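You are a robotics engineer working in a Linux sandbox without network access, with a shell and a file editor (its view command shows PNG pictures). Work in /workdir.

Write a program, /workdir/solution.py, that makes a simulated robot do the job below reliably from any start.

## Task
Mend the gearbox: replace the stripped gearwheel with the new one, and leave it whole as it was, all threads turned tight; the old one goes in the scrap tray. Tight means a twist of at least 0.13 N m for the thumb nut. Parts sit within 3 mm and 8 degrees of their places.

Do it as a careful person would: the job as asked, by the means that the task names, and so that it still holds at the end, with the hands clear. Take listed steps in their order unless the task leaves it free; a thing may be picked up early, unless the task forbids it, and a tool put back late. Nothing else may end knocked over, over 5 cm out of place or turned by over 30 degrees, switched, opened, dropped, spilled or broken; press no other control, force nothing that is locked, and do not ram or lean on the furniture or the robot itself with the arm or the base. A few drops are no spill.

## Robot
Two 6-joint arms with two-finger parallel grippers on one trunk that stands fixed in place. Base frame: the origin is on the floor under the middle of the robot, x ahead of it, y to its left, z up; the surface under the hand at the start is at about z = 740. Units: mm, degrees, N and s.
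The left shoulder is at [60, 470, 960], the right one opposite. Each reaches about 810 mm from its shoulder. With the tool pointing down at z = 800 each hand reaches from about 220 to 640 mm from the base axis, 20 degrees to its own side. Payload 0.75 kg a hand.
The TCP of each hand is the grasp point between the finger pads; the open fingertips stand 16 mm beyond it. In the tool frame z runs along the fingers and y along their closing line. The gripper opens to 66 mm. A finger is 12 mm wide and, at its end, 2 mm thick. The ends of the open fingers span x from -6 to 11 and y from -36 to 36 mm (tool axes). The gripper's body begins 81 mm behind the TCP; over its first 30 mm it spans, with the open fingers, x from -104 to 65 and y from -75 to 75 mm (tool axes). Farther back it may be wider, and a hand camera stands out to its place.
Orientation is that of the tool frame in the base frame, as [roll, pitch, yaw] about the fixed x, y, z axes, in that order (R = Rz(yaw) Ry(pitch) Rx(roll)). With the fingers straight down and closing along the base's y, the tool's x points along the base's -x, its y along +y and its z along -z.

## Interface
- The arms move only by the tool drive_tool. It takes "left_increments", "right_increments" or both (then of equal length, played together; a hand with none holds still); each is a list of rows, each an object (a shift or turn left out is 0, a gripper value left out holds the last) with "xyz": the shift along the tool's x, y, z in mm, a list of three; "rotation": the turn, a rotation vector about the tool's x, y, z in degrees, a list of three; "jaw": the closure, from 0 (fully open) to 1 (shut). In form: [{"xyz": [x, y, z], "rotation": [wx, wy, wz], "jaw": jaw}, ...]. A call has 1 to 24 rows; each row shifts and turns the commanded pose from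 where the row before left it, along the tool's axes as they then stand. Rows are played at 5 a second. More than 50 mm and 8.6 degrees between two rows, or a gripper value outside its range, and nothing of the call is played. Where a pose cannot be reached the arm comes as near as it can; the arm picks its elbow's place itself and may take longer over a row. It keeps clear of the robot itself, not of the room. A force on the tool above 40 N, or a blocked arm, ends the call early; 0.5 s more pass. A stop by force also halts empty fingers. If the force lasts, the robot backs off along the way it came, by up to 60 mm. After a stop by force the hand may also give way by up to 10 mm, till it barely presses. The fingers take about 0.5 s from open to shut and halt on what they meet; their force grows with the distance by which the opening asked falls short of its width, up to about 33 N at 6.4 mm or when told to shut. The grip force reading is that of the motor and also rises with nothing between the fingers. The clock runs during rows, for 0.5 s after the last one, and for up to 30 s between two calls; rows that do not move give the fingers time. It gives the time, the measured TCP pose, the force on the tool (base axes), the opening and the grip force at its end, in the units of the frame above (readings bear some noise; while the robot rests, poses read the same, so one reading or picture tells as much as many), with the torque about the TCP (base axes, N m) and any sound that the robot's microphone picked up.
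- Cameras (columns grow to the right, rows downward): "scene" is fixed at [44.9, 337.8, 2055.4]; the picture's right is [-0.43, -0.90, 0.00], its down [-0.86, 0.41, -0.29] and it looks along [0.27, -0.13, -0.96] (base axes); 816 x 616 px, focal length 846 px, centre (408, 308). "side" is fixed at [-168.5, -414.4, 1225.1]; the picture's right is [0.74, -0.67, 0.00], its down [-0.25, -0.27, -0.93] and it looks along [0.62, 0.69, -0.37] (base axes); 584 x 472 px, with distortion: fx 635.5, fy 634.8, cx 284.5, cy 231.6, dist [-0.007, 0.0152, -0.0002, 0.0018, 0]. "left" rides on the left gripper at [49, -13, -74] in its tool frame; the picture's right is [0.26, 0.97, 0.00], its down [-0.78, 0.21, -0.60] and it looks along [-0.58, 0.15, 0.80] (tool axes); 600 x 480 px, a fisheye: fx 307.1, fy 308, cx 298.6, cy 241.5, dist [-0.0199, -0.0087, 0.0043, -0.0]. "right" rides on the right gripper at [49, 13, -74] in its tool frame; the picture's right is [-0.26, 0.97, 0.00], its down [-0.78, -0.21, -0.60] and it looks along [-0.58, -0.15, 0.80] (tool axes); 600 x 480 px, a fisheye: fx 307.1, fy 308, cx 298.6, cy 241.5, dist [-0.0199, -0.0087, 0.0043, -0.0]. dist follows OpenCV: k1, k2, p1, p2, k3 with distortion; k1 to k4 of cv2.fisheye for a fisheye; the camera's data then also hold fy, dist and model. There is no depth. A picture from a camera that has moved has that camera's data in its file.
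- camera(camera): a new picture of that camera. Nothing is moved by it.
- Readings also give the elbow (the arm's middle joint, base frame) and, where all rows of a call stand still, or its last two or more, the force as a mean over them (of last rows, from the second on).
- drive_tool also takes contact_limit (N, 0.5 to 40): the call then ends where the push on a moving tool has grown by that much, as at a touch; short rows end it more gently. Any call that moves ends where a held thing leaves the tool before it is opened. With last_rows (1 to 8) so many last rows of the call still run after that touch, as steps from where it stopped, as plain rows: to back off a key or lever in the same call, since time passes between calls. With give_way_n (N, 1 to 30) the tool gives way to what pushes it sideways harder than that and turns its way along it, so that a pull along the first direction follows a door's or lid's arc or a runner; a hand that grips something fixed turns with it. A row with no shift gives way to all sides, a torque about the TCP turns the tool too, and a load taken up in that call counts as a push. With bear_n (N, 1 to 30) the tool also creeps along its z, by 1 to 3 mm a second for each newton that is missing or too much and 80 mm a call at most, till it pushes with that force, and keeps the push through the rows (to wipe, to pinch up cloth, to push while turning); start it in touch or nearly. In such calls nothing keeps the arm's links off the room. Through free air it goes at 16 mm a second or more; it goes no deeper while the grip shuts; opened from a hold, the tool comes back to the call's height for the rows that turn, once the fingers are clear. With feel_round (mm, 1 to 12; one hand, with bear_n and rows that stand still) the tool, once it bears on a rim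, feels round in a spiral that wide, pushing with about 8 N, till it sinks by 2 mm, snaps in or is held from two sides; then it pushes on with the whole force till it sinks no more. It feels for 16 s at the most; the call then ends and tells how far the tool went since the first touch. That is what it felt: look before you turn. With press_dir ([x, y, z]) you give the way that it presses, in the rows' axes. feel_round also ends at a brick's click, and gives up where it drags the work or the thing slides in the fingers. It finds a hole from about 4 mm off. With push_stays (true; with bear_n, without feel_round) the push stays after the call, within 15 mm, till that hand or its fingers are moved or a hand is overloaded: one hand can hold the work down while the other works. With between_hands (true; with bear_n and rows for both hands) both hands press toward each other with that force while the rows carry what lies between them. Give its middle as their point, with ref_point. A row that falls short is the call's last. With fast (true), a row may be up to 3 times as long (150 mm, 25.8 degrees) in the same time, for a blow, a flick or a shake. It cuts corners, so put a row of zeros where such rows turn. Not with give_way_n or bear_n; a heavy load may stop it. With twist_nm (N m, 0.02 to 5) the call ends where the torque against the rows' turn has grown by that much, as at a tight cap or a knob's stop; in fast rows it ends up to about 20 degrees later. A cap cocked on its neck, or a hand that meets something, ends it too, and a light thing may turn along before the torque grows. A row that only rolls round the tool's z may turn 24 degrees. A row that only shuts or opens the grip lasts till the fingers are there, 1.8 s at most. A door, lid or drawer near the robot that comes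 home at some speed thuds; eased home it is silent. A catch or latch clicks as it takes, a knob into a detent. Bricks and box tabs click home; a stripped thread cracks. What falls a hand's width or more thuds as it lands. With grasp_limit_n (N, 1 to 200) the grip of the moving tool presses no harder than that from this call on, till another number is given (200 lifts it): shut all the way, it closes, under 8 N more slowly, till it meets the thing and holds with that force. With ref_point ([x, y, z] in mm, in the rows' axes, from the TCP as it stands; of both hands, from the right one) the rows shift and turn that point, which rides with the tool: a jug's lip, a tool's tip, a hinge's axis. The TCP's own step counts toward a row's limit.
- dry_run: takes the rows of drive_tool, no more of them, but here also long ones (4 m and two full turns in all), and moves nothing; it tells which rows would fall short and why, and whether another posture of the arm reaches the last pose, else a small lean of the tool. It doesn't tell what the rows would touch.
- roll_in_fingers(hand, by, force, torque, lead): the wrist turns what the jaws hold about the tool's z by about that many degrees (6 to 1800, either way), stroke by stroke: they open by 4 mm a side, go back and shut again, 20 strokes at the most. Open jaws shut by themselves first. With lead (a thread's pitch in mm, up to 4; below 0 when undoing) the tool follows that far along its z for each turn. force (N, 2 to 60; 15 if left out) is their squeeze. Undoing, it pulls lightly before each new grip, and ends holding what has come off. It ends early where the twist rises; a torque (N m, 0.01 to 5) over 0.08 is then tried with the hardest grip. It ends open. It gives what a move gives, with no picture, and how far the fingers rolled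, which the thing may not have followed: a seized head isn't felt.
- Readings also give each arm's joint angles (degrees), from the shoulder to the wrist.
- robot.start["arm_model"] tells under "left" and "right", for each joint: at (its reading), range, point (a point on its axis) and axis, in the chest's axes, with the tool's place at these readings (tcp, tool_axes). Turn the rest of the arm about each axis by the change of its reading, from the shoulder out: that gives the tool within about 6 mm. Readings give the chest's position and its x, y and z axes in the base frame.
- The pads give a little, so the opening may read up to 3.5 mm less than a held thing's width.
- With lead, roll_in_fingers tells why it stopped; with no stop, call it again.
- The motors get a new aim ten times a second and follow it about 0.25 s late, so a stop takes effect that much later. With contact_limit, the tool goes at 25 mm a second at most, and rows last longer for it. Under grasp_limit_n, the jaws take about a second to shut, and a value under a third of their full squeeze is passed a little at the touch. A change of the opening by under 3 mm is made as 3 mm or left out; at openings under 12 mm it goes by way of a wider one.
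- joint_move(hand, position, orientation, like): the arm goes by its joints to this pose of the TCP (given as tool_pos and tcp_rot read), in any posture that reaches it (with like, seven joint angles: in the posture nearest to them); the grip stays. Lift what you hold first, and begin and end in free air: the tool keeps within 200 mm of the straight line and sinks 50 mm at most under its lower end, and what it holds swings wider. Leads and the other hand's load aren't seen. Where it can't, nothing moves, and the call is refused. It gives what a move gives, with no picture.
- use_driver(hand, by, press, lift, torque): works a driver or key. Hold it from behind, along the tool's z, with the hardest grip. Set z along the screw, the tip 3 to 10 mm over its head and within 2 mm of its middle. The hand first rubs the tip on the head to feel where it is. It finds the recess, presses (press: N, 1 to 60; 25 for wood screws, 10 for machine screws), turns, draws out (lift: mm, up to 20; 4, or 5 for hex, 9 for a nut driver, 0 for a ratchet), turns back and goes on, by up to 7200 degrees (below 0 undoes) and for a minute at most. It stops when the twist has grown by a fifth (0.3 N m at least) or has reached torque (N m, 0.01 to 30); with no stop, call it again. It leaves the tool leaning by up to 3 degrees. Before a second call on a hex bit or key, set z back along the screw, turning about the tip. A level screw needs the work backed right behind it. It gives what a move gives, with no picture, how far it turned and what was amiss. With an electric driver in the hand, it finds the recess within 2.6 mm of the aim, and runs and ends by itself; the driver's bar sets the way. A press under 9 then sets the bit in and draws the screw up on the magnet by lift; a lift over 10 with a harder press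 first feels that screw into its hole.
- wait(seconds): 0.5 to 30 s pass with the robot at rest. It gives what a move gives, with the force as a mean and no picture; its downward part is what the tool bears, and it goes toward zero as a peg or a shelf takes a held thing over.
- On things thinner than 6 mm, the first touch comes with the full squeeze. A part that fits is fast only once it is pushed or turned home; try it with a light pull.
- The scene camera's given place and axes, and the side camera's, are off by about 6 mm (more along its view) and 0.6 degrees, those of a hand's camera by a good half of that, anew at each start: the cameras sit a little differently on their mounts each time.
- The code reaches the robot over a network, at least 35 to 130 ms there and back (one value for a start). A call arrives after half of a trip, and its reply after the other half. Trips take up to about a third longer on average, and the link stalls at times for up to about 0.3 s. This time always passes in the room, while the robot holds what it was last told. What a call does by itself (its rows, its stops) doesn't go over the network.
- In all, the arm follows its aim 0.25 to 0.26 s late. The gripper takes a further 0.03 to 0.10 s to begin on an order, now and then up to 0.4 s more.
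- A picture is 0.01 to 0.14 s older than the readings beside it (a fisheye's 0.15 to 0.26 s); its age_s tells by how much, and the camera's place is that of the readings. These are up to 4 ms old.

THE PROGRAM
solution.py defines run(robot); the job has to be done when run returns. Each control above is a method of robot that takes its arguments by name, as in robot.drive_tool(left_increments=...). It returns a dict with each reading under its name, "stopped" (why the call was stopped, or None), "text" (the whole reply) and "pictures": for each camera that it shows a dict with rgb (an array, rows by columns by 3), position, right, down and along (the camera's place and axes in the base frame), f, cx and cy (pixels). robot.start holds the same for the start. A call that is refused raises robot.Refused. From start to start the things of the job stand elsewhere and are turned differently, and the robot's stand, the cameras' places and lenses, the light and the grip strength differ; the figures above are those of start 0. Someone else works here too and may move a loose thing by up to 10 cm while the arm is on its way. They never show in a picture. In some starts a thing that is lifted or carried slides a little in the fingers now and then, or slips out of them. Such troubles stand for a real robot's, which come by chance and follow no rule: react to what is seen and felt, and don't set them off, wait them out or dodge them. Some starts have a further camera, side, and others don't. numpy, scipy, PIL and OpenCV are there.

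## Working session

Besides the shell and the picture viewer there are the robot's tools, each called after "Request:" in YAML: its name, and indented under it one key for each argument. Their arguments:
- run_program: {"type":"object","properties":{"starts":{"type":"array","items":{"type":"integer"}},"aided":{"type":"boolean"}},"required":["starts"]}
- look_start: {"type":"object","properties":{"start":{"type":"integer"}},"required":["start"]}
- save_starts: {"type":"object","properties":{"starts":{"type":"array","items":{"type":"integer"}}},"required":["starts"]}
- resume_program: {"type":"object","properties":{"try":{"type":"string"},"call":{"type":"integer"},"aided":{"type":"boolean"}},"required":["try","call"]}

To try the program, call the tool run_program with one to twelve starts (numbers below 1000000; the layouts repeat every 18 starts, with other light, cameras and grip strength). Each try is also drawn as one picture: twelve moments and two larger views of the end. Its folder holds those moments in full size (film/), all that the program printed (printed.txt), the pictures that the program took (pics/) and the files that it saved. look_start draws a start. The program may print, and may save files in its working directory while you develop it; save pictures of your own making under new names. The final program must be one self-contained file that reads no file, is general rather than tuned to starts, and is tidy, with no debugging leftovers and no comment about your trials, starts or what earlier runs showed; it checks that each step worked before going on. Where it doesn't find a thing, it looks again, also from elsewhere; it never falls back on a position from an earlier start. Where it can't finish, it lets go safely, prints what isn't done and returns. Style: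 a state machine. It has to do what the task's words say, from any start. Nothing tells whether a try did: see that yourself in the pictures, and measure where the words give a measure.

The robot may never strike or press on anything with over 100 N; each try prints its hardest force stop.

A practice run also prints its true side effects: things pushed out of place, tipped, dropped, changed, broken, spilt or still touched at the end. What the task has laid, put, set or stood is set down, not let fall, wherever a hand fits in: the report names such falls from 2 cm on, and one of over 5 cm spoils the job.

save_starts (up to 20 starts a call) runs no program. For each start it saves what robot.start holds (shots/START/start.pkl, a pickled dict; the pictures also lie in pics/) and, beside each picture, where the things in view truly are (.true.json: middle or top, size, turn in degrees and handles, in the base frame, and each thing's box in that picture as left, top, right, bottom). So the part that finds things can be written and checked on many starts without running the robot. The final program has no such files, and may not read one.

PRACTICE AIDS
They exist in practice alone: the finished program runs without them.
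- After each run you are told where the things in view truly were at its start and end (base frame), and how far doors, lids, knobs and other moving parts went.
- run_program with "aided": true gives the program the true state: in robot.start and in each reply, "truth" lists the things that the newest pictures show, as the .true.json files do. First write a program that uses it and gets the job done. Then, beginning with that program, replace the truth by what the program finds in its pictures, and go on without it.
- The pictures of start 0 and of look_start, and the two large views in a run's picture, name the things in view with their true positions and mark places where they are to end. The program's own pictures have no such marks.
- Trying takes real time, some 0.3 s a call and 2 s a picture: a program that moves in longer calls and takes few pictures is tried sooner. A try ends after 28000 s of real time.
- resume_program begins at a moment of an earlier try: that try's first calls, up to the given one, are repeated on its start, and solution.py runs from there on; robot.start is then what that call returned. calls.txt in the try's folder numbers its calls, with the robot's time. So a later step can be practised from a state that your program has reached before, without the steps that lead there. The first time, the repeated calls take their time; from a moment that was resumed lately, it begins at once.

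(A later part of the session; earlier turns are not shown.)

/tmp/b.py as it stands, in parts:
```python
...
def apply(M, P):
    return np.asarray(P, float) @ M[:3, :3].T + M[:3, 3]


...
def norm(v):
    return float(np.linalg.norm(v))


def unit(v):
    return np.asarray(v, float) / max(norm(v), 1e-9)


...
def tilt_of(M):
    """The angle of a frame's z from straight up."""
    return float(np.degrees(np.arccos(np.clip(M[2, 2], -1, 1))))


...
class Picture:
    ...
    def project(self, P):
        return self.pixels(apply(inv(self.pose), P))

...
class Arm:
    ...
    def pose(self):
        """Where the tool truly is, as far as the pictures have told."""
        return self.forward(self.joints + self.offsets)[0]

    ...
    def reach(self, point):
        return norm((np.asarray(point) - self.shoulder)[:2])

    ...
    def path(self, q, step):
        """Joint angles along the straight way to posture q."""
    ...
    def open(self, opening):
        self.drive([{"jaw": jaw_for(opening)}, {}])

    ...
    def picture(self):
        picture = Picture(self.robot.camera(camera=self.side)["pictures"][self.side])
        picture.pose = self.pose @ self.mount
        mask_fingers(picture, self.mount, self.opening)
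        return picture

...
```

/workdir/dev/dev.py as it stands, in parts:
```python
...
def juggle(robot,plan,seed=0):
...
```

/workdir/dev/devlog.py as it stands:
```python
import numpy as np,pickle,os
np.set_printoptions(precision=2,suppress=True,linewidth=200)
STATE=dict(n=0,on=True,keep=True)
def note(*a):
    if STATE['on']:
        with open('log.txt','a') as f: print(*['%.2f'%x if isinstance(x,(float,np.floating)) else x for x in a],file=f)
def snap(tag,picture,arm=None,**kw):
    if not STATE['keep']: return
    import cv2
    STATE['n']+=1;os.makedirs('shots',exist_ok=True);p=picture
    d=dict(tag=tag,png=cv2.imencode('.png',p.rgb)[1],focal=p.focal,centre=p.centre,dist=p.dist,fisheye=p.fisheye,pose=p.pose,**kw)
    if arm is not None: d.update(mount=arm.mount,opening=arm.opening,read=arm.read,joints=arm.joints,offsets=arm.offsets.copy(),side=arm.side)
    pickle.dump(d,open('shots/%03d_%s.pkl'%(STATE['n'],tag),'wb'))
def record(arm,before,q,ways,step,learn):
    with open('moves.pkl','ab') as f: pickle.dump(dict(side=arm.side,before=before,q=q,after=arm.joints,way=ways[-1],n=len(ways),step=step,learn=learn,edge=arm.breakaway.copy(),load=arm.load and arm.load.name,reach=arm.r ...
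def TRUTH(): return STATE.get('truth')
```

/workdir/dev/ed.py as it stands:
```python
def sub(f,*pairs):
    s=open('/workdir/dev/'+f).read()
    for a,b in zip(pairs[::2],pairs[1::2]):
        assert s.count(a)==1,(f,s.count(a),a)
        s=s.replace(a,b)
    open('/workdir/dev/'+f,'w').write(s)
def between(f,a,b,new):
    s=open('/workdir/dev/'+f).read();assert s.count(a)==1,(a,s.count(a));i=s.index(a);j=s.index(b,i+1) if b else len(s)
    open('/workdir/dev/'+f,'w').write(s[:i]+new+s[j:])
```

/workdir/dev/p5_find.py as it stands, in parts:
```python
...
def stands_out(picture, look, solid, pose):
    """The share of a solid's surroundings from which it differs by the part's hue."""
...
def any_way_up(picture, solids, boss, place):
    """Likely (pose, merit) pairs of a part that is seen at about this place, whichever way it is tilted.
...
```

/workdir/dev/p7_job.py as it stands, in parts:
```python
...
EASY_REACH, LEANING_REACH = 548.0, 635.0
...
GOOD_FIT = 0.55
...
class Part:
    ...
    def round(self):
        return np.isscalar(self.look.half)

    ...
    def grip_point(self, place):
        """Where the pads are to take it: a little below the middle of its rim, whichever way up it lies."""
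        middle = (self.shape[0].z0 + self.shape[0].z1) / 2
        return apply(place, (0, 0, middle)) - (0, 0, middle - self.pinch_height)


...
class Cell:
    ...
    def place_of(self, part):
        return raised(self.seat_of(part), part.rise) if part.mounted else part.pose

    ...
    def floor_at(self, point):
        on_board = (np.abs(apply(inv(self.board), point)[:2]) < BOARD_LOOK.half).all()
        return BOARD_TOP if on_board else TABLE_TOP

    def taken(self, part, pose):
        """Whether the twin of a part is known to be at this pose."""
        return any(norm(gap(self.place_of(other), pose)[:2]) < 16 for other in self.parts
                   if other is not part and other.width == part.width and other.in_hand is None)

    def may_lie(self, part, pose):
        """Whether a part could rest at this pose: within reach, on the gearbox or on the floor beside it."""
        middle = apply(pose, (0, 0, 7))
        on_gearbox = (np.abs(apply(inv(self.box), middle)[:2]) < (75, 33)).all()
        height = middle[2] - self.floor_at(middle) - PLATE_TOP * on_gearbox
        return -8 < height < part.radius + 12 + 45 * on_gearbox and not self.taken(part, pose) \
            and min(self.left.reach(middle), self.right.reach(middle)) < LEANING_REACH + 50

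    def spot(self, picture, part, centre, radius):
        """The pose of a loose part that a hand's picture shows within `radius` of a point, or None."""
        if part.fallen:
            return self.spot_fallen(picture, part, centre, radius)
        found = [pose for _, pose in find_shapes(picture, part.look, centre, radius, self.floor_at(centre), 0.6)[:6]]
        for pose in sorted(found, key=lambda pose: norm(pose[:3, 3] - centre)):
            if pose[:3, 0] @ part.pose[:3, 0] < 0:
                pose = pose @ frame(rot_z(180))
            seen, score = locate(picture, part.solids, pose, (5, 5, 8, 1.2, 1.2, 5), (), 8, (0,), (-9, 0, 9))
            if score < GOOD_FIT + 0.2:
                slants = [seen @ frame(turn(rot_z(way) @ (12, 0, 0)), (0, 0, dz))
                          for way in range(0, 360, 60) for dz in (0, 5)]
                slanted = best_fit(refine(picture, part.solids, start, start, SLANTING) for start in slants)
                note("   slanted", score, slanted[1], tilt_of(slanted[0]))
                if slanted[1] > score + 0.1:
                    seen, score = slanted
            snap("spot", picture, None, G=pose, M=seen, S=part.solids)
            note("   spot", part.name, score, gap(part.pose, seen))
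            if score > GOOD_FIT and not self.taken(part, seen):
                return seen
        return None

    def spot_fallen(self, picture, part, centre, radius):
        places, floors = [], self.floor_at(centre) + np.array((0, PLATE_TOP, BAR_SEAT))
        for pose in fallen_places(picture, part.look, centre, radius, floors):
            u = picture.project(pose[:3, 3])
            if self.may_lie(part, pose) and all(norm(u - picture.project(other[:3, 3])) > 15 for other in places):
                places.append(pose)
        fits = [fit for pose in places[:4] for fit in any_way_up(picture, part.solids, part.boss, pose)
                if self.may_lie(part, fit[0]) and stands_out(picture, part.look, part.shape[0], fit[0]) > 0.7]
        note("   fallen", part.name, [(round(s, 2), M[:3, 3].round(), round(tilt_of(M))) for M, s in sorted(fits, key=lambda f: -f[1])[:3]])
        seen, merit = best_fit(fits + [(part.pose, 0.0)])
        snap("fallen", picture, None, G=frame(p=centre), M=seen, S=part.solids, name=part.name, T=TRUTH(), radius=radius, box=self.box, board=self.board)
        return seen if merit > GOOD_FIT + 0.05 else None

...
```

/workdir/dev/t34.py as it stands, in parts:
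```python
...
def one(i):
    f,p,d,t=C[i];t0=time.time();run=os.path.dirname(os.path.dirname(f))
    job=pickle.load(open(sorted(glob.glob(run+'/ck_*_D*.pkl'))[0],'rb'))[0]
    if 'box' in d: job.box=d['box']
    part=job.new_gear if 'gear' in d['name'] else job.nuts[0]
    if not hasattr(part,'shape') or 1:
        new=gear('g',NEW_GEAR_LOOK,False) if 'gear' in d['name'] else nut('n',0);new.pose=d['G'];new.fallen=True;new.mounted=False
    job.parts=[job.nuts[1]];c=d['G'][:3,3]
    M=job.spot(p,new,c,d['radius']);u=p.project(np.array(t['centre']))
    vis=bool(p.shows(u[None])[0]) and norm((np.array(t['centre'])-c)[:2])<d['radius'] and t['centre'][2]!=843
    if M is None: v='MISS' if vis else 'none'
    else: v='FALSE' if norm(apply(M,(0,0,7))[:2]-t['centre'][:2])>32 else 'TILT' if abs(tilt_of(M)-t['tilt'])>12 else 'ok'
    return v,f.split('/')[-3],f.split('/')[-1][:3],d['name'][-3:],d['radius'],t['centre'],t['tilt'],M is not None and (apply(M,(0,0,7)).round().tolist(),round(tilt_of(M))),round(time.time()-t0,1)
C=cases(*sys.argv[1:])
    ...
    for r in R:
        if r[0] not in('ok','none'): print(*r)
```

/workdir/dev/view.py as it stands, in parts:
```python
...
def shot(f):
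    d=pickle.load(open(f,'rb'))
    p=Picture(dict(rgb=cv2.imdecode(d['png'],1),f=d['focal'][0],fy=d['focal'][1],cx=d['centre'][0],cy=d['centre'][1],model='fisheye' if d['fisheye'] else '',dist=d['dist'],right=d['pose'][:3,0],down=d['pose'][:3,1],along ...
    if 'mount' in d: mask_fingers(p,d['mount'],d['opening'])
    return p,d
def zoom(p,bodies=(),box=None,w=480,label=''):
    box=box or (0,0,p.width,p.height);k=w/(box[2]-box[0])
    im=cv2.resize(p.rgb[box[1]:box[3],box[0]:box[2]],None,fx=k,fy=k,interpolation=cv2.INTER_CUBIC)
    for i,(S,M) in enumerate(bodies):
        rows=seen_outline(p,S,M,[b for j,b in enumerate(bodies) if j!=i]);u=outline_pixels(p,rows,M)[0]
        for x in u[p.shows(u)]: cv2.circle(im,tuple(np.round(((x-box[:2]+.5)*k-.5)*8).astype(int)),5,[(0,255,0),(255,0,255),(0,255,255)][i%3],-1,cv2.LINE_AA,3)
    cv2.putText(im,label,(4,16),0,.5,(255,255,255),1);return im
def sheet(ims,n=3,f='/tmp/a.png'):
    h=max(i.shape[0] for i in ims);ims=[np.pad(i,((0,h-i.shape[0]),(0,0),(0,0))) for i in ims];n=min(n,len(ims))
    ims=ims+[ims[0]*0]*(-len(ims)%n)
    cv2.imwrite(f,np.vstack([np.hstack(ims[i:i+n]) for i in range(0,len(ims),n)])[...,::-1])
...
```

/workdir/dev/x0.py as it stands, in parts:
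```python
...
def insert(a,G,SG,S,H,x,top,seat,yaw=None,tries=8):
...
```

```bash
cd /workdir/dev; cat p8_states.py
```

```text
from p7_job import *
# ------------------------------------------------------------------ the job

STROKE = 330.0
STROKE_RISE = THREAD_PITCH * STROKE / 360
SEATED, TIGHT_ENOUGH, TIGHT = 0.07, 0.17, 0.21  # N m
TRIES = 8


class State(Enum):
    GET_READY = "getting ready"
    SURVEY = "finding the gearbox, the new gearwheel and the scrap tray"
    DRAW_NEAR = "drawing the gearbox within reach"
    REMOVE_NUTS = "taking the thumb nuts off"
    REMOVE_BAR = "taking the bearing bar off"
    SCRAP_GEAR = "putting the stripped gearwheel in the scrap tray"
    FIT_GEAR = "fitting the new gearwheel"
    FIT_BAR = "fitting the bearing bar"
    FIT_NUTS = "screwing the thumb nuts tight"
    INSPECT = "checking the mended gearbox"
    PUT_BACK = "putting the gearbox back"
    RECOVER = "getting clear"
    GIVE_UP = "giving up"
    DONE = "done"


class Job(Cell):
    """The state machine. Each state returns the next one; after a Trouble it is entered again, by way of RECOVER."""

    def __init__(self, robot):
        super().__init__(robot)
        self.state = self.step = State.GET_READY
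        self.troubles = Counter()
        self.home = None
        self.tight = set()

    def run(self):
        while self.state is not State.DONE:
            if self.state not in (State.RECOVER, State.GIVE_UP):
                self.step = self.state
            self.checkpoint()  # dev
            try:
                self.state = getattr(self, self.state.name.lower())()
            except (Trouble, self.robot.Refused) as trouble:
                print(f"While {self.state.value}: {trouble}.")
                note("TROUBLE", trouble)
                self.troubles[self.step] += 1
                self.step = getattr(trouble, "go_back", None) or self.step
                self.state = State.RECOVER if max(self.troubles.values()) < TRIES else State.GIVE_UP

    # ---- states

    def get_ready(self):
        for arm in (self.left, self.right):
            arm.sync()
            self.rest(arm)
            arm.calibrate()
        return State.SURVEY

    def survey(self):
        arm = self.left
        for picture in self.overviews():
            self.board = self.best(self.board, picture, BOARD_LOOK, (420, 0), 400, 0.55)
            if self.board is not None:
                centre = self.board[:3, 3]
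                self.box = self.best(self.box, picture, GEARBOX_LOOK, centre, 220, 0.8)
                self.tray = self.best(self.tray, picture, TRAY_LOOK, centre, 380, 0.7)
                self.new_gear.pose = self.best(self.new_gear.pose, picture, NEW_GEAR_LOOK, centre, 380, 0.85)
            if all(pose is not None for pose in (self.box, self.tray, self.new_gear.pose)):
                break
        else:
            raise Trouble("not everything is in sight")
        rough = self.box
        picture = self.find_gearbox(arm)
        error = shift(*gap(rough, self.box)[:2])
        if norm(error[:3, 3]) < 40:
            self.board, self.tray, self.new_gear.pose = error @ self.board, error @ self.tray, error @ self.new_gear.pose
        ring = [(PIN_X + 20 * np.cos(a), y * np.sin(a), 70) for a in np.radians(range(50, 131, 10)) for y in (20, -20)]
        rings = np.array([apply(self.box @ frame(rot_z(end)), ring) for end in (0, 180)])
        ochre = np.nansum(log_colours(picture, picture.project(rings)) @ YELLOW, axis=1)
        note("ochre", ochre)
        self.box = self.home = self.box @ frame(rot_z(180 * np.argmax(ochre)))
        self.survey_table(arm)
        if self.choose_parking(self.bar) < 2:
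            raise Trouble("there is no room on the table")
        return State.DRAW_NEAR

    def draw_near(self):
        gear = self.new_gear
        target = self.working_place()
        note("work place", gap(self.box, target)[[0, 1, 5]])
        here, self.box = self.box, target
        cost, _, lean = self.choose_grasp(self.left, gear, gear.pose)
        self.box = here
        in_the_way = self.swept_clearance(target, gear.pose[None, :3, 3]) < gear.radius + 12
        if self.left.load or lean or cost > 20 or in_the_way:
            self.park(self.left, gear)
        if norm(gap(self.box, target)) > 8:
            self.slide_gearbox(target)
            if self.overreach(self.box) > 12:
                raise Trouble("the gearbox is still out of reach")
        return State.REMOVE_NUTS

    def remove_nuts(self):
        for part in self.nuts:
            if part.mounted:
                self.unscrew(part)
            if not part.put_away:
                self.park(self.left, part)
                part.put_away = True
        return State.REMOVE_BAR

    def remove_bar(self):
        self.park(self.left, self.bar)
        return State.SCRAP_GEAR

    def scrap_gear(self):
        gear, box = self.old_gear, self.box
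        arm = next((arm for arm in (self.left, self.right) if arm.load), None) or self.scrap_arm()
        try:
            self.pick_up(arm, gear)
            self.find_tray(arm)
            centre = apply(self.tray, (0, 0, TRAY_FLOOR))
            nearer = np.clip(arm.reach(centre) - 600, 0, 10) * unit((arm.shoulder - centre) * (1, 1, 0))
            self.set_down(arm, gear, centre + nearer, IN_TRAY)
            seen = self.spot(self.find_tray(arm), gear, centre, 60)
        finally:
            if arm is self.right:
                self.box = box  # the two arms disagree by more than the gearbox has moved
        note("   in tray", seen is not None and apply(inv(self.tray), seen[:3, 3]))
        if seen is None or np.abs(apply(inv(self.tray), seen[:3, 3])[:2]).max() > 30:
            raise Trouble("the stripped gearwheel does not lie in the tray")
        return State.FIT_GEAR

    def fit_gear(self):
        self.fit(self.new_gear)
        return State.FIT_BAR

    def fit_bar(self):
        self.fit(self.bar)
        return State.FIT_NUTS

    def fit_nuts(self):
        for part in reversed(self.nuts):
            if part not in self.tight:
                self.fit(part)
                self.screw_down(part)
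                self.tighten(part)
                self.tight.add(part)
        return State.INSPECT

    def inspect(self):
        arm = self.left
        self.find_gearbox(arm)
        for part in self.nuts:
            self.travel(arm, view_pose(arm, self.place_of(part)[:3, 3], 60), opening=FULL_OPENING)
            height, score = self.height_on_gearbox(self.fix(arm), part, 1.5)
            if height > 3 or score < GOOD_FIT - 0.15:
                self.tight.discard(part)
                raise Trouble(f"the {part.name} is not down on the bar", State.FIT_NUTS)
        return State.PUT_BACK

    def put_back(self):
        for _ in range(3):
            off = gap(self.box, self.home)
            note("   off home", off)
            if norm(off[:2]) < 18 and abs(off[5]) < 10:
                break
            self.slide_gearbox(self.home)
        else:
            raise Trouble("the gearbox does not go back to its place")
        for arm in (self.left, self.right):
            self.rest(arm)
        print("The gearbox is mended, and the stripped gearwheel lies in the scrap tray.")
        return State.DONE

    def recover(self):
        """Raises the hands, each either open or holding a part, and learns what has become of a lost part."""
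        for arm in (self.left, self.right):
            part, start = arm.load, arm.pose
            if part and arm.opening < part.width - 5:
                self.lose(arm)
            if not arm.load:
                arm.relax()
                arm.open(arm.opening + 16)
            if start[2, 3] < TRAVEL_HEIGHT - 12:
                arm.move(raised(start, min(30, TRAVEL_HEIGHT - start[2, 3])), step=5, learn=False)
            if part and not arm.load and norm(gap(part.pose, self.seat_of(part))[:2]) < 30:
                self.look_on_pins(self.find_gearbox(arm, part), part)
        return self.step

    def give_up(self):
        for arm in (self.left, self.right):
            with suppress(Trouble, self.robot.Refused):
                if arm.load and arm.opening > arm.load.width - 5:
                    self.choose_parking(arm.load)
                    point = arm.load.parking if arm is self.left else apply(self.tray, (0, 0, TRAY_FLOOR))
                    self.set_down(arm, arm.load, point, ON_TABLE if arm is self.left else IN_TRAY)
            with suppress(Trouble, self.robot.Refused):
                if not arm.load:
                    arm.open(arm.opening + 16)
                self.rest(arm)
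        steps = list(State)
        print("Not done:", "; ".join(step.value for step in steps[steps.index(self.step):steps.index(State.RECOVER)]) + ".")
        return State.DONE

    # ---- the survey

    def overviews(self):
        for arm in (self.left, self.right):
            self.rest(arm)
        for picture in self.scene_pictures():
            snap("scene", picture)
            yield picture
        for arm in (self.left, self.right):
            self.make_way(arm)
            centre = (400, 0) if self.board is None else self.board[:2, 3]
            yield from self.pictures_around(arm, (centre[0], centre[1] + 0.2 * arm.shoulder[1], BOARD_TOP), 260)

    @staticmethod
    def best(known, picture, look, centre, radius, least):
        if known is not None:
            return known
        found = find_shapes(picture, look, np.asarray(centre, float), radius, BOARD_TOP, least)
        note("   survey", look.half, [(round(s, 2), M[:2, 3]) for s, M in found[:2]])
        return found[0][1] if found else None

    def find_tray(self, arm):
        for picture in self.pictures_around(arm, self.tray[:3, 3], 190):
            snap("tray", picture, arm)
            found = self.best(None, picture, TRAY_LOOK, self.tray[:3, 3], 200, 0.6)
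            if found is not None:
                self.tray = found
                return picture
        raise Trouble("the scrap tray cannot be found")

    # ---- the place to work at

    def scrap_arm(self):
        """The left arm does all the work, except that the right one serves a tray which is beyond its reach."""
        left, right = (arm.reach(self.tray[:3, 3]) for arm in (self.left, self.right))
        return self.left if left < max(right, LEANING_REACH + 25) else self.right

    def overreach(self, box):
        """By how much a gearbox at this pose lies too far from the arms that are to work on it."""
        studs = max(self.left.reach(apply(box, (x, 0, 0))) for x in (-STUD_X, STUD_X))
        pin = self.scrap_arm().reach(apply(box, (PIN_X, 0, 0)))
        return max(0.0, studs - EASY_REACH) + 0.5 * max(0.0, pin - LEANING_REACH)

    def swept_clearance(self, target, points):
        foot, way = gearbox_solids(False, False, {})[:1], gap(self.box, target)
        return clearance(points * (1, 1, 0), [(foot, moved(self.box, way * t)) for t in (0.25, 0.5, 0.75, 1)])

    def working_place(self):
        """The nearest pose on the board at which the gearbox is within easy reach."""
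        if self.overreach(self.box) < 6:
            return self.box
        corners = [(x, y, 0) for x in (-78, 78) for y in (-36, 36)]
        tray = apply(self.tray, TRAY_SOLIDS[0].rim[::4, :3])
        places = []
        for x, y, yaw in itertools.product(range(-160, 161, 10), range(-160, 161, 10), range(-30, 31, 10)):
            pose = moved(self.box, np.array((x, y, 0, 0, 0, yaw), float))
            if (np.abs(apply(inv(self.board) @ pose, corners)[:, :2]) < np.array(BOARD_LOOK.half) - 6).all():
                places.append((np.hypot(x, y) + abs(yaw) + 8 * self.overreach(pose), pose))
        places.sort(key=lambda place: place[0])
        return next((pose for _, pose in places if self.swept_clearance(pose, tray) > 10), self.box)

    # ---- fitting parts

    def fit(self, part):
        """Mounts a part. If it is not held square, it is first put down and taken again."""
        arm = self.left
        if arm.load is part:
            self.find_gearbox(arm)
        for _ in range(4):
            if part.in_place:
                return
            self.pick_up(arm, part)
            if self.check_hold(arm) and not part.fallen:
                return self.mount(arm, part)
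            self.park(arm, part)
        raise Trouble(f"the {part.name} cannot be taken square")

    def lose(self, arm):
        part = arm.load
        last = arm.pose @ part.in_hand
        part.pose, part.fallen = levelled(last, self.floor_at(last[:3, 3])), True
        arm.load = part.in_hand = None
        note("   LOST", part.name, last[:3, 3])

    def grip_nut(self, part, twist, squeeze):
        """Grips a nut on its stud, on the wrist's axis and with the wrist turned by `twist` from its middle."""
        arm = self.left

        def grasp():
            top = apply(self.place_of(part), (0, 0, part.pinch_height + PINCH[2]))
            return frame(pointing_down(arm.bearing(top) + twist), top)

        turn_back = wrap(yaw_of(arm.pose) - arm.bearing(arm.pose[:3, 3])) - twist
        if norm(gap(arm.pose, grasp())[:3]) > 8:
            self.find_gearbox(arm)
            self.travel(arm, raised(grasp(), 25), opening=42)
            self.fix(arm)
            arm.move(grasp(), step=8)
        else:
            arm.relax()
            arm.open(42)
            arm.spin(turn_back)
        height, score = self.height_on_gearbox(self.fix(arm), part, 1.5)
        if score < GOOD_FIT - 0.1:
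            raise Trouble(f"the {part.name} is not on its stud")
        part.rise = max(0.0, height)
        arm.settle(grasp(), loose=1.3, tries=4)
        arm.shut(squeeze)
        if abs(arm.opening - part.width) > 3:
            raise Trouble(f"the fingers have missed the {part.name}")

    def unscrew(self, part):
        """Turns a nut till both the count of its turns and its seen height say that it is free, and lifts it."""
        arm = self.left
        for _ in range(12):
            self.grip_nut(part, -STROKE / 2, HARDEST_GRIP if part.rise < 0.5 else part.squeeze)
            arm.spin(-STROKE)
            part.turns_left += STROKE / 360
            free = min(part.rise + STROKE_RISE, part.turns_left * THREAD_PITCH) > THREAD_LENGTH + 0.25
            part.rise = min(THREAD_LENGTH, part.rise + STROKE_RISE)
            note("   undone", part.rise, arm.torque)
            if free:
                return self.lift(arm, part)
        raise Trouble(f"the {part.name} does not come off")

    def turn_until(self, twist, step, farthest):
        """Turns the gripped nut on in steps till it resists with this twist. Gives the greatest twist felt."""
        felt = [0.0]
        while len(felt) * step <= farthest and felt[-1] < twist:
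            self.left.spin(step)
            felt.append(self.left.felt_twist())
        note("   felt", step, np.array(felt[1:]), np.array(self.left.roll_samples[1 - len(felt):]).T)
        return max(felt)

    def screw_down(self, part):
        """Runs a nut down in whole strokes while it cannot yet be seated, then feels its way to the seat."""
        for _ in range(12):
            free_run = part.turns_left > STROKE / 360 + 0.3
            self.grip_nut(part, STROKE / 2, part.squeeze if free_run else HARDEST_GRIP)
            part.turns_left -= STROKE / 360
            if free_run:
                self.left.spin(STROKE, sink=1)
            elif self.turn_until(SEATED, 12, STROKE) >= SEATED:
                return
            part.rise = max(0.0, part.rise - STROKE_RISE)
        raise Trouble(f"the {part.name} does not come down on the bar")

    def tighten(self, part):
        """Tightens a seated nut in short strokes. The fingers close across the bar, so that it stays between them."""
        arm, greatest = self.left, 0.0
        for stroke in range(5):
            across = heading(self.box[:3, 0]) + 20 - arm.bearing(self.place_of(part)[:3, 3])
            self.grip_nut(part, wrap(across, 180), HARDEST_GRIP)
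            if part.rise > 3:
                raise Trouble(f"the {part.name} binds above the bar")
            greatest = max(greatest, self.turn_until(TIGHT, 3, 48))
            if greatest >= (TIGHT if stroke < 2 else TIGHT_ENOUGH):
                return self.let_go(arm, part, 16)
        raise Trouble(f"the {part.name} does not get tight")


def run(robot):
    Job(robot).run()
```

```bash
cd /workdir/dev; cat t30.py; cat ed.py; cat build.py; cat summ.py; (OMP_NUM_THREADS=1 timeout 560 python t34.py)
```

```text
from view import *
from dev import TN
def cases(pat='04[0-9]_*'):
    out=[]
    for f in sorted(glob.glob('/workdir/runs/%s/shots/*_fallen.pkl'%pat)):
        p,d=shot(f);T=[t for t in d['T'] if t['name']==TN[d['name']]]
        if not T: continue
        t=min(T,key=lambda t:norm(np.array(t['centre'])[:2]-d['G'][:2,3])+200*(t['centre'][2]==843))
        out.append((f,p,d,t))
    return out
if __name__=='__main__':
    C=cases();print(len(C));ims=[]
    for f,p,d,t in C[:200:6][:20]:
        M=d['M'];print(f.split('/')[-3][4:],f.split('/')[-1][:3],d['name'][:8],d['radius'],t['centre'],t['tilt'],apply(M,(0,0,7)).round(),round(tilt_of(M)))
        h=80;u=np.clip(p.project(apply(M,(0,0,7))),(h,h),(600-h,480-h)).astype(int);box=(u[0]-h,u[1]-h,u[0]+h,u[1]+h)
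        ims.append(zoom(p,[(d['S'],M)],box,300,'%d/%d'%(tilt_of(M),t['tilt'])))
    sheet(ims,5)
def sub(f,*pairs):
    s=open('/workdir/dev/'+f).read()
    for a,b in zip(pairs[::2],pairs[1::2]):
        assert s.count(a)==1,(f,s.count(a),a)
        s=s.replace(a,b)
    open('/workdir/dev/'+f,'w').write(s)
def between(f,a,b,new):
    s=open('/workdir/dev/'+f).read();assert s.count(a)==1,(a,s.count(a));i=s.index(a);j=s.index(b,i+1) if b else len(s)
    open('/workdir/dev/'+f,'w').write(s[:i]+new+s[j:])
"""concatenate p1..p8 into a self-contained solution (dev lines stripped)"""
import re,ast,sys,subprocess
HEAD='''"""Mends the gearbox: nuts and bearing bar off, stripped gearwheel to the scrap tray, new one on, bar on, nuts tight.

The hand cameras measure everything relative to the fingers by fitting the parts' outlines to the pictures.
`Job` is the state machine; `Cell` knows what is where and handles parts; `Arm` steers one soft, sticky arm.
"""
import itertools
from collections import Counter
from contextlib import suppress
from dataclasses import dataclass, replace
from enum import Enum, auto

import cv2
import numpy as np
from scipy.spatial.transform import Rotation
'''
def strip(src):
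    tree=ast.parse(src);kill=set()
    for n in ast.walk(tree):
        if isinstance(n,(ast.Import,ast.ImportFrom)): kill|=set(range(n.lineno,n.end_lineno+1))
        if isinstance(n,ast.Expr) and isinstance(n.value,ast.Call) and getattr(n.value.func,'id','') in('note','snap','record'):
            kill|=set(range(n.lineno,n.end_lineno+1))
    return '\n'.join(l for i,l in enumerate(src.split('\n'),1) if i not in kill and not l.rstrip().endswith('# dev')).strip('\n')
import glob
parts=[strip(open(f).read()) for f in sorted(glob.glob('/workdir/dev/p[0-9]_*.py'))]
src=HEAD+'\n'+'\n\n\n'.join(parts)+'\n'
if 'auto()' not in src: src=src.replace('Enum, auto','Enum')
src=re.sub(r'\n{4,}','\n\n\n',src)
tree=ast.parse(src)
# unused locals / names
for f in ast.walk(tree):
    if isinstance(f,ast.FunctionDef):
        st={n.id for n in ast.walk(f) if isinstance(n,ast.Name) and isinstance(n.ctx,ast.Store)}|{a.arg for a in f.args.args}
        ld={n.id for n in ast.walk(f) if isinstance(n,ast.Name) and isinstance(n.ctx,ast.Load)}
        u=st-ld-{'_','self'}
        if u: print('unused in',f.name,u)
words=re.findall(r'\w+',src)
from collections import Counter
c=Counter(words)
for n in ast.walk(tree):
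    if isinstance(n,(ast.FunctionDef,ast.ClassDef)) and c[n.name]<2 and c[n.name.upper()]<1 and n.name!='run': print('unused def',n.name)
for n in tree.body:
    if isinstance(n,ast.Assign):
        for t in ast.walk(n.targets[0]):
            if isinstance(t,ast.Name) and c[t.id]<2: print('unused const',t.id)
for i,l in enumerate(src.split('\n'),1):
    if len(l)>125: print('long',i,len(l))
out=sys.argv[1] if len(sys.argv)>1 else '/workdir/solution.py'
open(out,'w').write(src);print(out,len(src.split('\n')),'lines')
import sys,glob,re,numpy as np
for d in sorted(glob.glob('/workdir/runs/%s*/'%sys.argv[1])):
    L=open(d+'log.txt').read();st=None;pr={};
    for l in L.split('\n'):
        if l.startswith('== '): st=l.split()[1]
        if l.startswith('PROBE'): pr[st]=pr.get(st,0)+1
    felt=[(int(m[0]),[float(x) for x in m[1].split()]) for m in re.findall(r'felt (\d+) \[([^\]]*)\]',L)]
    tw=' '.join(('%d:%.2f'%(len(v),max(v)) if s==3 else '|%d:%.2f'%(len(v),max(v))) for s,v in felt)
    sc=[float(x) for x in re.findall(r'   score (\S+)',L)];hd=[float(x) for x in re.findall(r'   held (\S+)',L)]
    print(d.split('/')[-2],'probes',list(pr.values()),'twist',tw,'| fix %.2f held %.2f'%(min(sc),min(hd,default=0)),'roll',re.findall(r'roll (\S+)',L),'risen',max(map(float,re.findall(r'LIFTED .* (\S+)\n',L)),default=0),'insp',re.findall(r'height \w+ thumb nut (\S+)',L.split('== INSPECT')[-1])[:2] if '== INSPECT' in L else '')
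Counter({'none': 67, 'ok': 61, 'FALSE': 8, 'TILT': 6}) 5.5
FALSE 040_start0 060 nut 220 [463.0, 241.0, 756.0] 0 ([316.0, 141.0, 831.0], 84) 5.2
TILT 040_start13 048 nut 220 [526.0, 621.0, 753.0] 90 ([526.0, 627.0, 748.0], 150) 1.3
TILT 040_start13 049 nut 220 [526.0, 621.0, 753.0] 90 ([534.0, 632.0, 732.0], 156) 2.9
FALSE 040_start2 019 eel 40 [457.0, 326.0, 748.0] 0 ([611.0, 104.0, 756.0], 115) 1.9
TILT 040_start4 069 nut 40 [391.0, 87.0, 843.0] 0 ([384.0, 69.0, 836.0], 84) 2.7
FALSE 040_start5 035 eel 120 [379.0, 411.0, 748.0] 0 ([645.0, 149.0, 751.0], 120) 3.3
FALSE 040_start5 044 eel 120 [379.0, 411.0, 748.0] 0 ([681.0, 363.0, 760.0], 64) 4.5
FALSE 040_start7 059 nut 220 [495.0, 331.0, 747.0] 180 ([465.0, -26.0, 754.0], 113) 4.1
TILT 040_start7 063 nut 220 [384.0, 49.0, 843.0] 0 ([399.0, 35.0, 768.0], 90) 3.9
FALSE 040_start8 041 nut 220 [424.0, 606.0, 747.0] 180 ([414.0, 131.0, 812.0], 82) 4.0
FALSE 040_start8 046 nut 220 [376.0, 26.0, 843.0] 0 ([405.0, 80.0, 793.0], 106) 3.7
FALSE 040_start8 047 eel 120 [340.0, 361.0, 748.0] 0 ([560.0, 114.0, 758.0], 97) 4.0
TILT 040_start9 038 nut 220 [356.0, 299.0, 756.0] 180 ([357.0, 306.0, 743.0], 160) 3.7
TILT 040_start9 041 nut 220 [356.0, 299.0, 756.0] 180 ([353.0, 299.0, 755.0], 166) 2.8
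```

```bash
cd /workdir/dev; python - <<'E'
from ed import *
sub('p7_job.py',"        snap(\"fallen\", picture, None,","        self.last_merit = merit  # dev\n        snap(\"fallen\", picture, None,")
s=open('t34.py').read()
s=s.replace("round(time.time()-t0,1)","round(job.last_merit,2),round(time.time()-t0,1)").replace("if r[0] not in('ok','none'): print(*r)","if r[0] not in('ok','none') or 30<r[6]<150 and r[0]=='ok': print(*r)\n    print(sorted(r[-2] for r in R if r[0]=='ok'));print(sorted(r[-2] for r in R if r[0]=='none'))")
open('t34.py','w').write(s)
E
(OMP_NUM_THREADS=1 timeout 560 python t34.py)
```

```text
Counter({'none': 67, 'ok': 61, 'FALSE': 8, 'TILT': 6}) 6.3
FALSE 040_start0 060 nut 220 [463.0, 241.0, 756.0] 0 ([316.0, 141.0, 831.0], 84) 0.63 5.1
TILT 040_start13 048 nut 220 [526.0, 621.0, 753.0] 90 ([526.0, 627.0, 748.0], 150) 0.87 1.4
TILT 040_start13 049 nut 220 [526.0, 621.0, 753.0] 90 ([534.0, 632.0, 732.0], 156) 0.76 3.0
FALSE 040_start2 019 eel 40 [457.0, 326.0, 748.0] 0 ([611.0, 104.0, 756.0], 115) 0.62 2.4
TILT 040_start4 069 nut 40 [391.0, 87.0, 843.0] 0 ([384.0, 69.0, 836.0], 84) 0.6 2.8
FALSE 040_start5 035 eel 120 [379.0, 411.0, 748.0] 0 ([645.0, 149.0, 751.0], 120) 0.61 3.2
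FALSE 040_start5 044 eel 120 [379.0, 411.0, 748.0] 0 ([681.0, 363.0, 760.0], 64) 0.74 4.6
FALSE 040_start7 059 nut 220 [495.0, 331.0, 747.0] 180 ([465.0, -26.0, 754.0], 113) 0.97 4.0
TILT 040_start7 063 nut 220 [384.0, 49.0, 843.0] 0 ([399.0, 35.0, 768.0], 90) 0.6 3.8
FALSE 040_start8 041 nut 220 [424.0, 606.0, 747.0] 180 ([414.0, 131.0, 812.0], 82) 0.76 3.7
FALSE 040_start8 046 nut 220 [376.0, 26.0, 843.0] 0 ([405.0, 80.0, 793.0], 106) 0.66 3.9
FALSE 040_start8 047 eel 120 [340.0, 361.0, 748.0] 0 ([560.0, 114.0, 758.0], 97) 0.69 3.7
TILT 040_start9 038 nut 220 [356.0, 299.0, 756.0] 180 ([357.0, 306.0, 743.0], 160) 0.91 3.6
TILT 040_start9 041 nut 220 [356.0, 299.0, 756.0] 180 ([353.0, 299.0, 755.0], 166) 0.9 2.8
[0.72, 0.74, 0.75, 0.76, 0.76, 0.78, 0.8, 0.8, 0.85, 0.85, 0.86, 0.86, 0.87, 0.87, 0.87, 0.89, 0.9, 0.9, 0.91, 0.91, 0.92, 0.92, 0.93, 0.93, 0.93, 0.93, 0.94, 0.94, 0.95, 0.95, 0.95, 0.96, 0.96, 0.97, 0.98, 0.98, 0.98, 1.0, 1.0, 1.0, 1.01, 1.01, 1.02, 1.02, 1.02, 1.02, 1.03, 1.03, 1.04, 1.04, 1.05, 1.05, 1.06, 1.06, 1.07, 1.08, 1.09, 1.1, 1.11, 1.13, 1.14]
[0.0, 0.0, 0.0, 0.0, 0.0, 0.0, 0.0, 0.0, 0.0, 0.0, 0.0, 0.0, 0.0, 0.0, 0.0, 0.0, 0.0, 0.0, 0.0, 0.0, 0.0, 0.0, 0.0, 0.0, 0.0, 0.0, 0.0, 0.0, 0.0, 0.0, 0.0, 0.0, 0.0, 0.3, 0.34, 0.36, 0.37, 0.38, 0.38, 0.39, 0.41, 0.42, 0.42, 0.43, 0.43, 0.43, 0.45, 0.45, 0.45, 0.45, 0.45, 0.46, 0.46, 0.48, 0.49, 0.49, 0.5, 0.5, 0.53, 0.54, 0.54, 0.55, 0.56, 0.56, 0.57, 0.59, 0.59]
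```

```bash
cd /workdir/dev; cat view.py | head -40; cat > t35.py <<'E'
from t30 import *
ims=[]
for f,P in (('040_start7/shots/059',(465,-26,754)),('040_start8/shots/041',(414,131,812)),('040_start13/shots/048',(526,627,748))):
    p,d=shot(glob.glob('/workdir/runs/'+f+'*')[0]);h=90;u=np.clip(p.project(np.array(P,float)),(h,h),(600-h,480-h)).astype(int)
    ims.append(zoom(p,[],(u[0]-h,u[1]-h,u[0]+h,u[1]+h),400,f))
sheet(ims,3)
E
python t35.py
```

```text
from p8_states import *
import glob,sys,pickle
def shot(f):
    d=pickle.load(open(f,'rb'))
    p=Picture(dict(rgb=cv2.imdecode(d['png'],1),f=d['focal'][0],fy=d['focal'][1],cx=d['centre'][0],cy=d['centre'][1],model='fisheye' if d['fisheye'] else '',dist=d['dist'],right=d['pose'][:3,0],down=d['pose'][:3,1],along=d['pose'][:3,2],position=d['pose'][:3,3]))
    if 'mount' in d: mask_fingers(p,d['mount'],d['opening'])
    return p,d
def zoom(p,bodies=(),box=None,w=480,label=''):
    box=box or (0,0,p.width,p.height);k=w/(box[2]-box[0])
    im=cv2.resize(p.rgb[box[1]:box[3],box[0]:box[2]],None,fx=k,fy=k,interpolation=cv2.INTER_CUBIC)
    for i,(S,M) in enumerate(bodies):
        rows=seen_outline(p,S,M,[b for j,b in enumerate(bodies) if j!=i]);u=outline_pixels(p,rows,M)[0]
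        for x in u[p.shows(u)]: cv2.circle(im,tuple(np.round(((x-box[:2]+.5)*k-.5)*8).astype(int)),5,[(0,255,0),(255,0,255),(0,255,255)][i%3],-1,cv2.LINE_AA,3)
    cv2.putText(im,label,(4,16),0,.5,(255,255,255),1);return im
def sheet(ims,n=3,f='/tmp/a.png'):
    h=max(i.shape[0] for i in ims);ims=[np.pad(i,((0,h-i.shape[0]),(0,0),(0,0))) for i in ims];n=min(n,len(ims))
    ims=ims+[ims[0]*0]*(-len(ims)%n)
    cv2.imwrite(f,np.vstack([np.hstack(ims[i:i+n]) for i in range(0,len(ims),n)])[...,::-1])
def files(run): return sorted(glob.glob('/workdir/runs/%s/shots/*.pkl'%(run if '_' in run else run+'*')))
if __name__=='__main__':
    fs=files(sys.argv[1])
    if len(sys.argv)<3:print(' '.join(f.split('/')[-1][:-4] for f in fs))
    else:
        box=eval(sys.argv[3]) if len(sys.argv)>3 else None;ims=[]
        for i in eval(sys.argv[2]):
            f=fs[i-1 if i>0 else i];p,d=shot(f)
            ims.append(zoom(p,[(d['S'],d['M'])]+list(d.get('others',[])) if 'M' in d else (),box,label=f.split('/')[-1][:-4]))
        sheet(ims)
```

View /tmp/a.png

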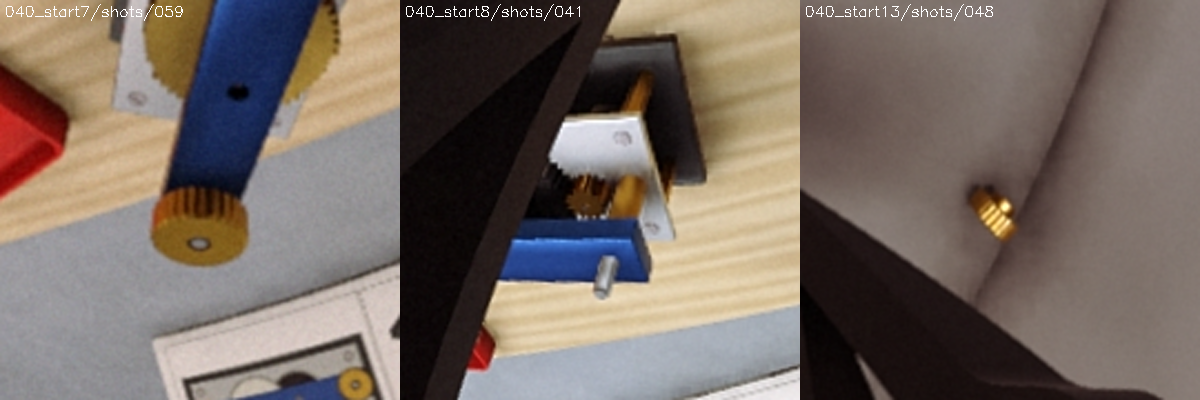

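```bash
cd /workdir/dev; python - <<'E'
from ed import *
between('p7_job.py','    def taken(self, part, pose):','    def may_lie(','''    def is_twin(self, picture, part, pose):
        """Whether what a picture shows at this pose is the part's twin, whose place is known."""
        eye = picture.pose[:3, 3]
        sight = unit(part.grip_point(pose) - eye)
        return any(norm(np.cross(other.grip_point(self.place_of(other)) - eye, sight)) < 16 for other in self.parts
                   if other is not part and other.width == part.width and other.in_hand is None)

''')
between('p7_job.py','    def may_lie(','    def spot(','''    def may_lie(self, picture, part, pose):
        """Whether a part could rest at this pose: within reach, on the gearbox or on the floor beside it."""
        middle = apply(pose, (0, 0, 7))
        on_gearbox = (np.abs(apply(inv(self.box), middle)[:2]) < (75, 33)).all()
        height = middle[2] - self.floor_at(middle) - PLATE_TOP * on_gearbox
        return -8 < height < part.radius + 12 + 45 * on_gearbox and not self.is_twin(picture, part, pose) \\
            and min(self.left.reach(middle), self.right.reach(middle)) < LEANING_REACH + 50

''')
sub('p7_job.py','not self.taken(part, seen)','not self.is_twin(picture, part, seen)',
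'if self.may_lie(part, pose) and all(','if self.may_lie(picture, part, pose) and all(',
'''        fits = [fit for pose in places[:4] for fit in any_way_up(picture, part.solids, part.boss, pose)
                if self.may_lie(part, fit[0]) and stands_out(picture, part.look, part.shape[0], fit[0]) > 0.7]
''','''        fits = [(pose, merit) for place in places[:4] for pose, merit in any_way_up(picture, part.solids, part.boss, place)
                if norm((pose[:3, 3] - centre)[:2]) < radius + 20 and self.may_lie(picture, part, pose)
                and stands_out(picture, part.look, part.shape[0], pose) > 0.7]
''',
'return seen if merit > GOOD_FIT + 0.05 else None','return seen if merit > GOOD_FIT + (0.25 if 45 < tilt_of(seen) < 135 else 0.1) else None')
E
(OMP_NUM_THREADS=1 timeout 560 python t34.py)
```

```text
multiprocessing.pool.RemoteTraceback: 
"""
Traceback (most recent call last):
  File "/workdir/dev/t34.py", line 12, in one
    M=job.spot(p,new,c,d['radius']);u=p.project(np.array(t['centre']))
  File "/workdir/dev/p7_job.py", line 320, in spot
    return self.spot_fallen(picture, part, centre, radius)
           ~~~~~~~~~~~~~~~~^^^^^^^^^^^^^^^^^^^^^^^^^^^^^^^
  File "/workdir/dev/p7_job.py", line 343, in spot_fallen
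    if self.may_lie(picture, part, pose) and all(norm(u - picture.project(other[:3, 3])) > 15 for other in places):
       ~~~~~~~~~~~~^^^^^^^^^^^^^^^^^^^^^
  File "/workdir/dev/p7_job.py", line 314, in may_lie
    return -8 < height < part.radius + 12 + 45 * on_gearbox and not self.is_twin(picture, part, pose) \
                                                                    ~~~~~~~~~~~~^^^^^^^^^^^^^^^^^^^^^
  File "/workdir/dev/p7_job.py", line 306, in is_twin
    return any(norm(np.cross(other.grip_point(self.place_of(other)) - eye, sight)) < 16 for other in self.parts
  File "/workdir/dev/p7_job.py", line 306, in <genexpr>
    return any(norm(np.cross(other.grip_point(self.place_of(other)) - eye, sight)) < 16 for other in self.parts
                             ~~~~~~~~~~~~~~~~^^^^^^^^^^^^^^^^^^^^^^
  File "/workdir/dev/p7_job.py", line 74, in grip_point
    middle = (self.shape[0].z0 + self.shape[0].z1) / 2
              ^^^^^^^^^^
AttributeError: 'Part' object has no attribute 'shape'
"""

The above exception was the direct cause of the following exception:

Traceback (most recent call last):
  File "/workdir/dev/t34.py", line 19, in <module>
    with mp.Pool(2) as P: R=P.map(one,range(len(C)),1)
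                            ~~~~~^^^^^^^^^^^^^^^^^^^^^
AttributeError: 'Part' object has no attribute 'shape'
```

```bash
cd /workdir/dev; python - <<'E'
s=open('t34.py').read()
s=s.replace("job.parts=[job.nuts[1]];","o=job.nuts[1];tw=nut('t',o.x);tw.mounted=o.mounted;tw.pose=o.pose;job.parts=[tw];")
open('t34.py','w').write(s)
E
(OMP_NUM_THREADS=1 timeout 560 python t34.py)
```

```text
Counter({'none': 77, 'ok': 61, 'TILT': 4}) 6.8
TILT 040_start13 048 nut 220 [526.0, 621.0, 753.0] 90 ([526.0, 627.0, 748.0], 150) 0.87 1.2
TILT 040_start13 049 nut 220 [526.0, 621.0, 753.0] 90 ([534.0, 632.0, 732.0], 156) 0.76 2.9
TILT 040_start9 038 nut 220 [356.0, 299.0, 756.0] 180 ([357.0, 306.0, 743.0], 160) 0.91 4.7
TILT 040_start9 041 nut 220 [356.0, 299.0, 756.0] 180 ([353.0, 299.0, 755.0], 166) 0.9 3.8
[0.72, 0.74, 0.75, 0.76, 0.76, 0.78, 0.8, 0.8, 0.85, 0.85, 0.86, 0.86, 0.87, 0.87, 0.87, 0.89, 0.9, 0.9, 0.91, 0.91, 0.92, 0.92, 0.93, 0.93, 0.93, 0.93, 0.94, 0.94, 0.95, 0.95, 0.95, 0.96, 0.96, 0.97, 0.98, 0.98, 0.98, 1.0, 1.0, 1.0, 1.01, 1.01, 1.02, 1.02, 1.02, 1.02, 1.03, 1.03, 1.04, 1.04, 1.05, 1.05, 1.06, 1.06, 1.07, 1.08, 1.09, 1.1, 1.11, 1.13, 1.14]
[0.0, 0.0, 0.0, 0.0, 0.0, 0.0, 0.0, 0.0, 0.0, 0.0, 0.0, 0.0, 0.0, 0.0, 0.0, 0.0, 0.0, 0.0, 0.0, 0.0, 0.0, 0.0, 0.0, 0.0, 0.0, 0.0, 0.0, 0.0, 0.0, 0.0, 0.0, 0.0, 0.0, 0.3, 0.34, 0.36, 0.37, 0.38, 0.38, 0.39, 0.41, 0.42, 0.42, 0.43, 0.43, 0.43, 0.45, 0.45, 0.45, 0.45, 0.45, 0.46, 0.46, 0.48, 0.49, 0.49, 0.5, 0.5, 0.5, 0.53, 0.54, 0.54, 0.55, 0.55, 0.56, 0.56, 0.57, 0.59, 0.59, 0.6, 0.61, 0.62, 0.63, 0.66, 0.69, 0.74, 0.76]
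```

```bash
cd /workdir; cat > solution.py <<'E'
import sys;sys.path.insert(0,'/workdir/dev')
import dev
def run(robot): dev.juggle(robot,[('gear','table',0),('nut','table',0),('gear','board',8),('nut','board',6),('nut','box',0),('gear','box',0),('nut','table',10)],1)
E
```

```text
(no output)
```

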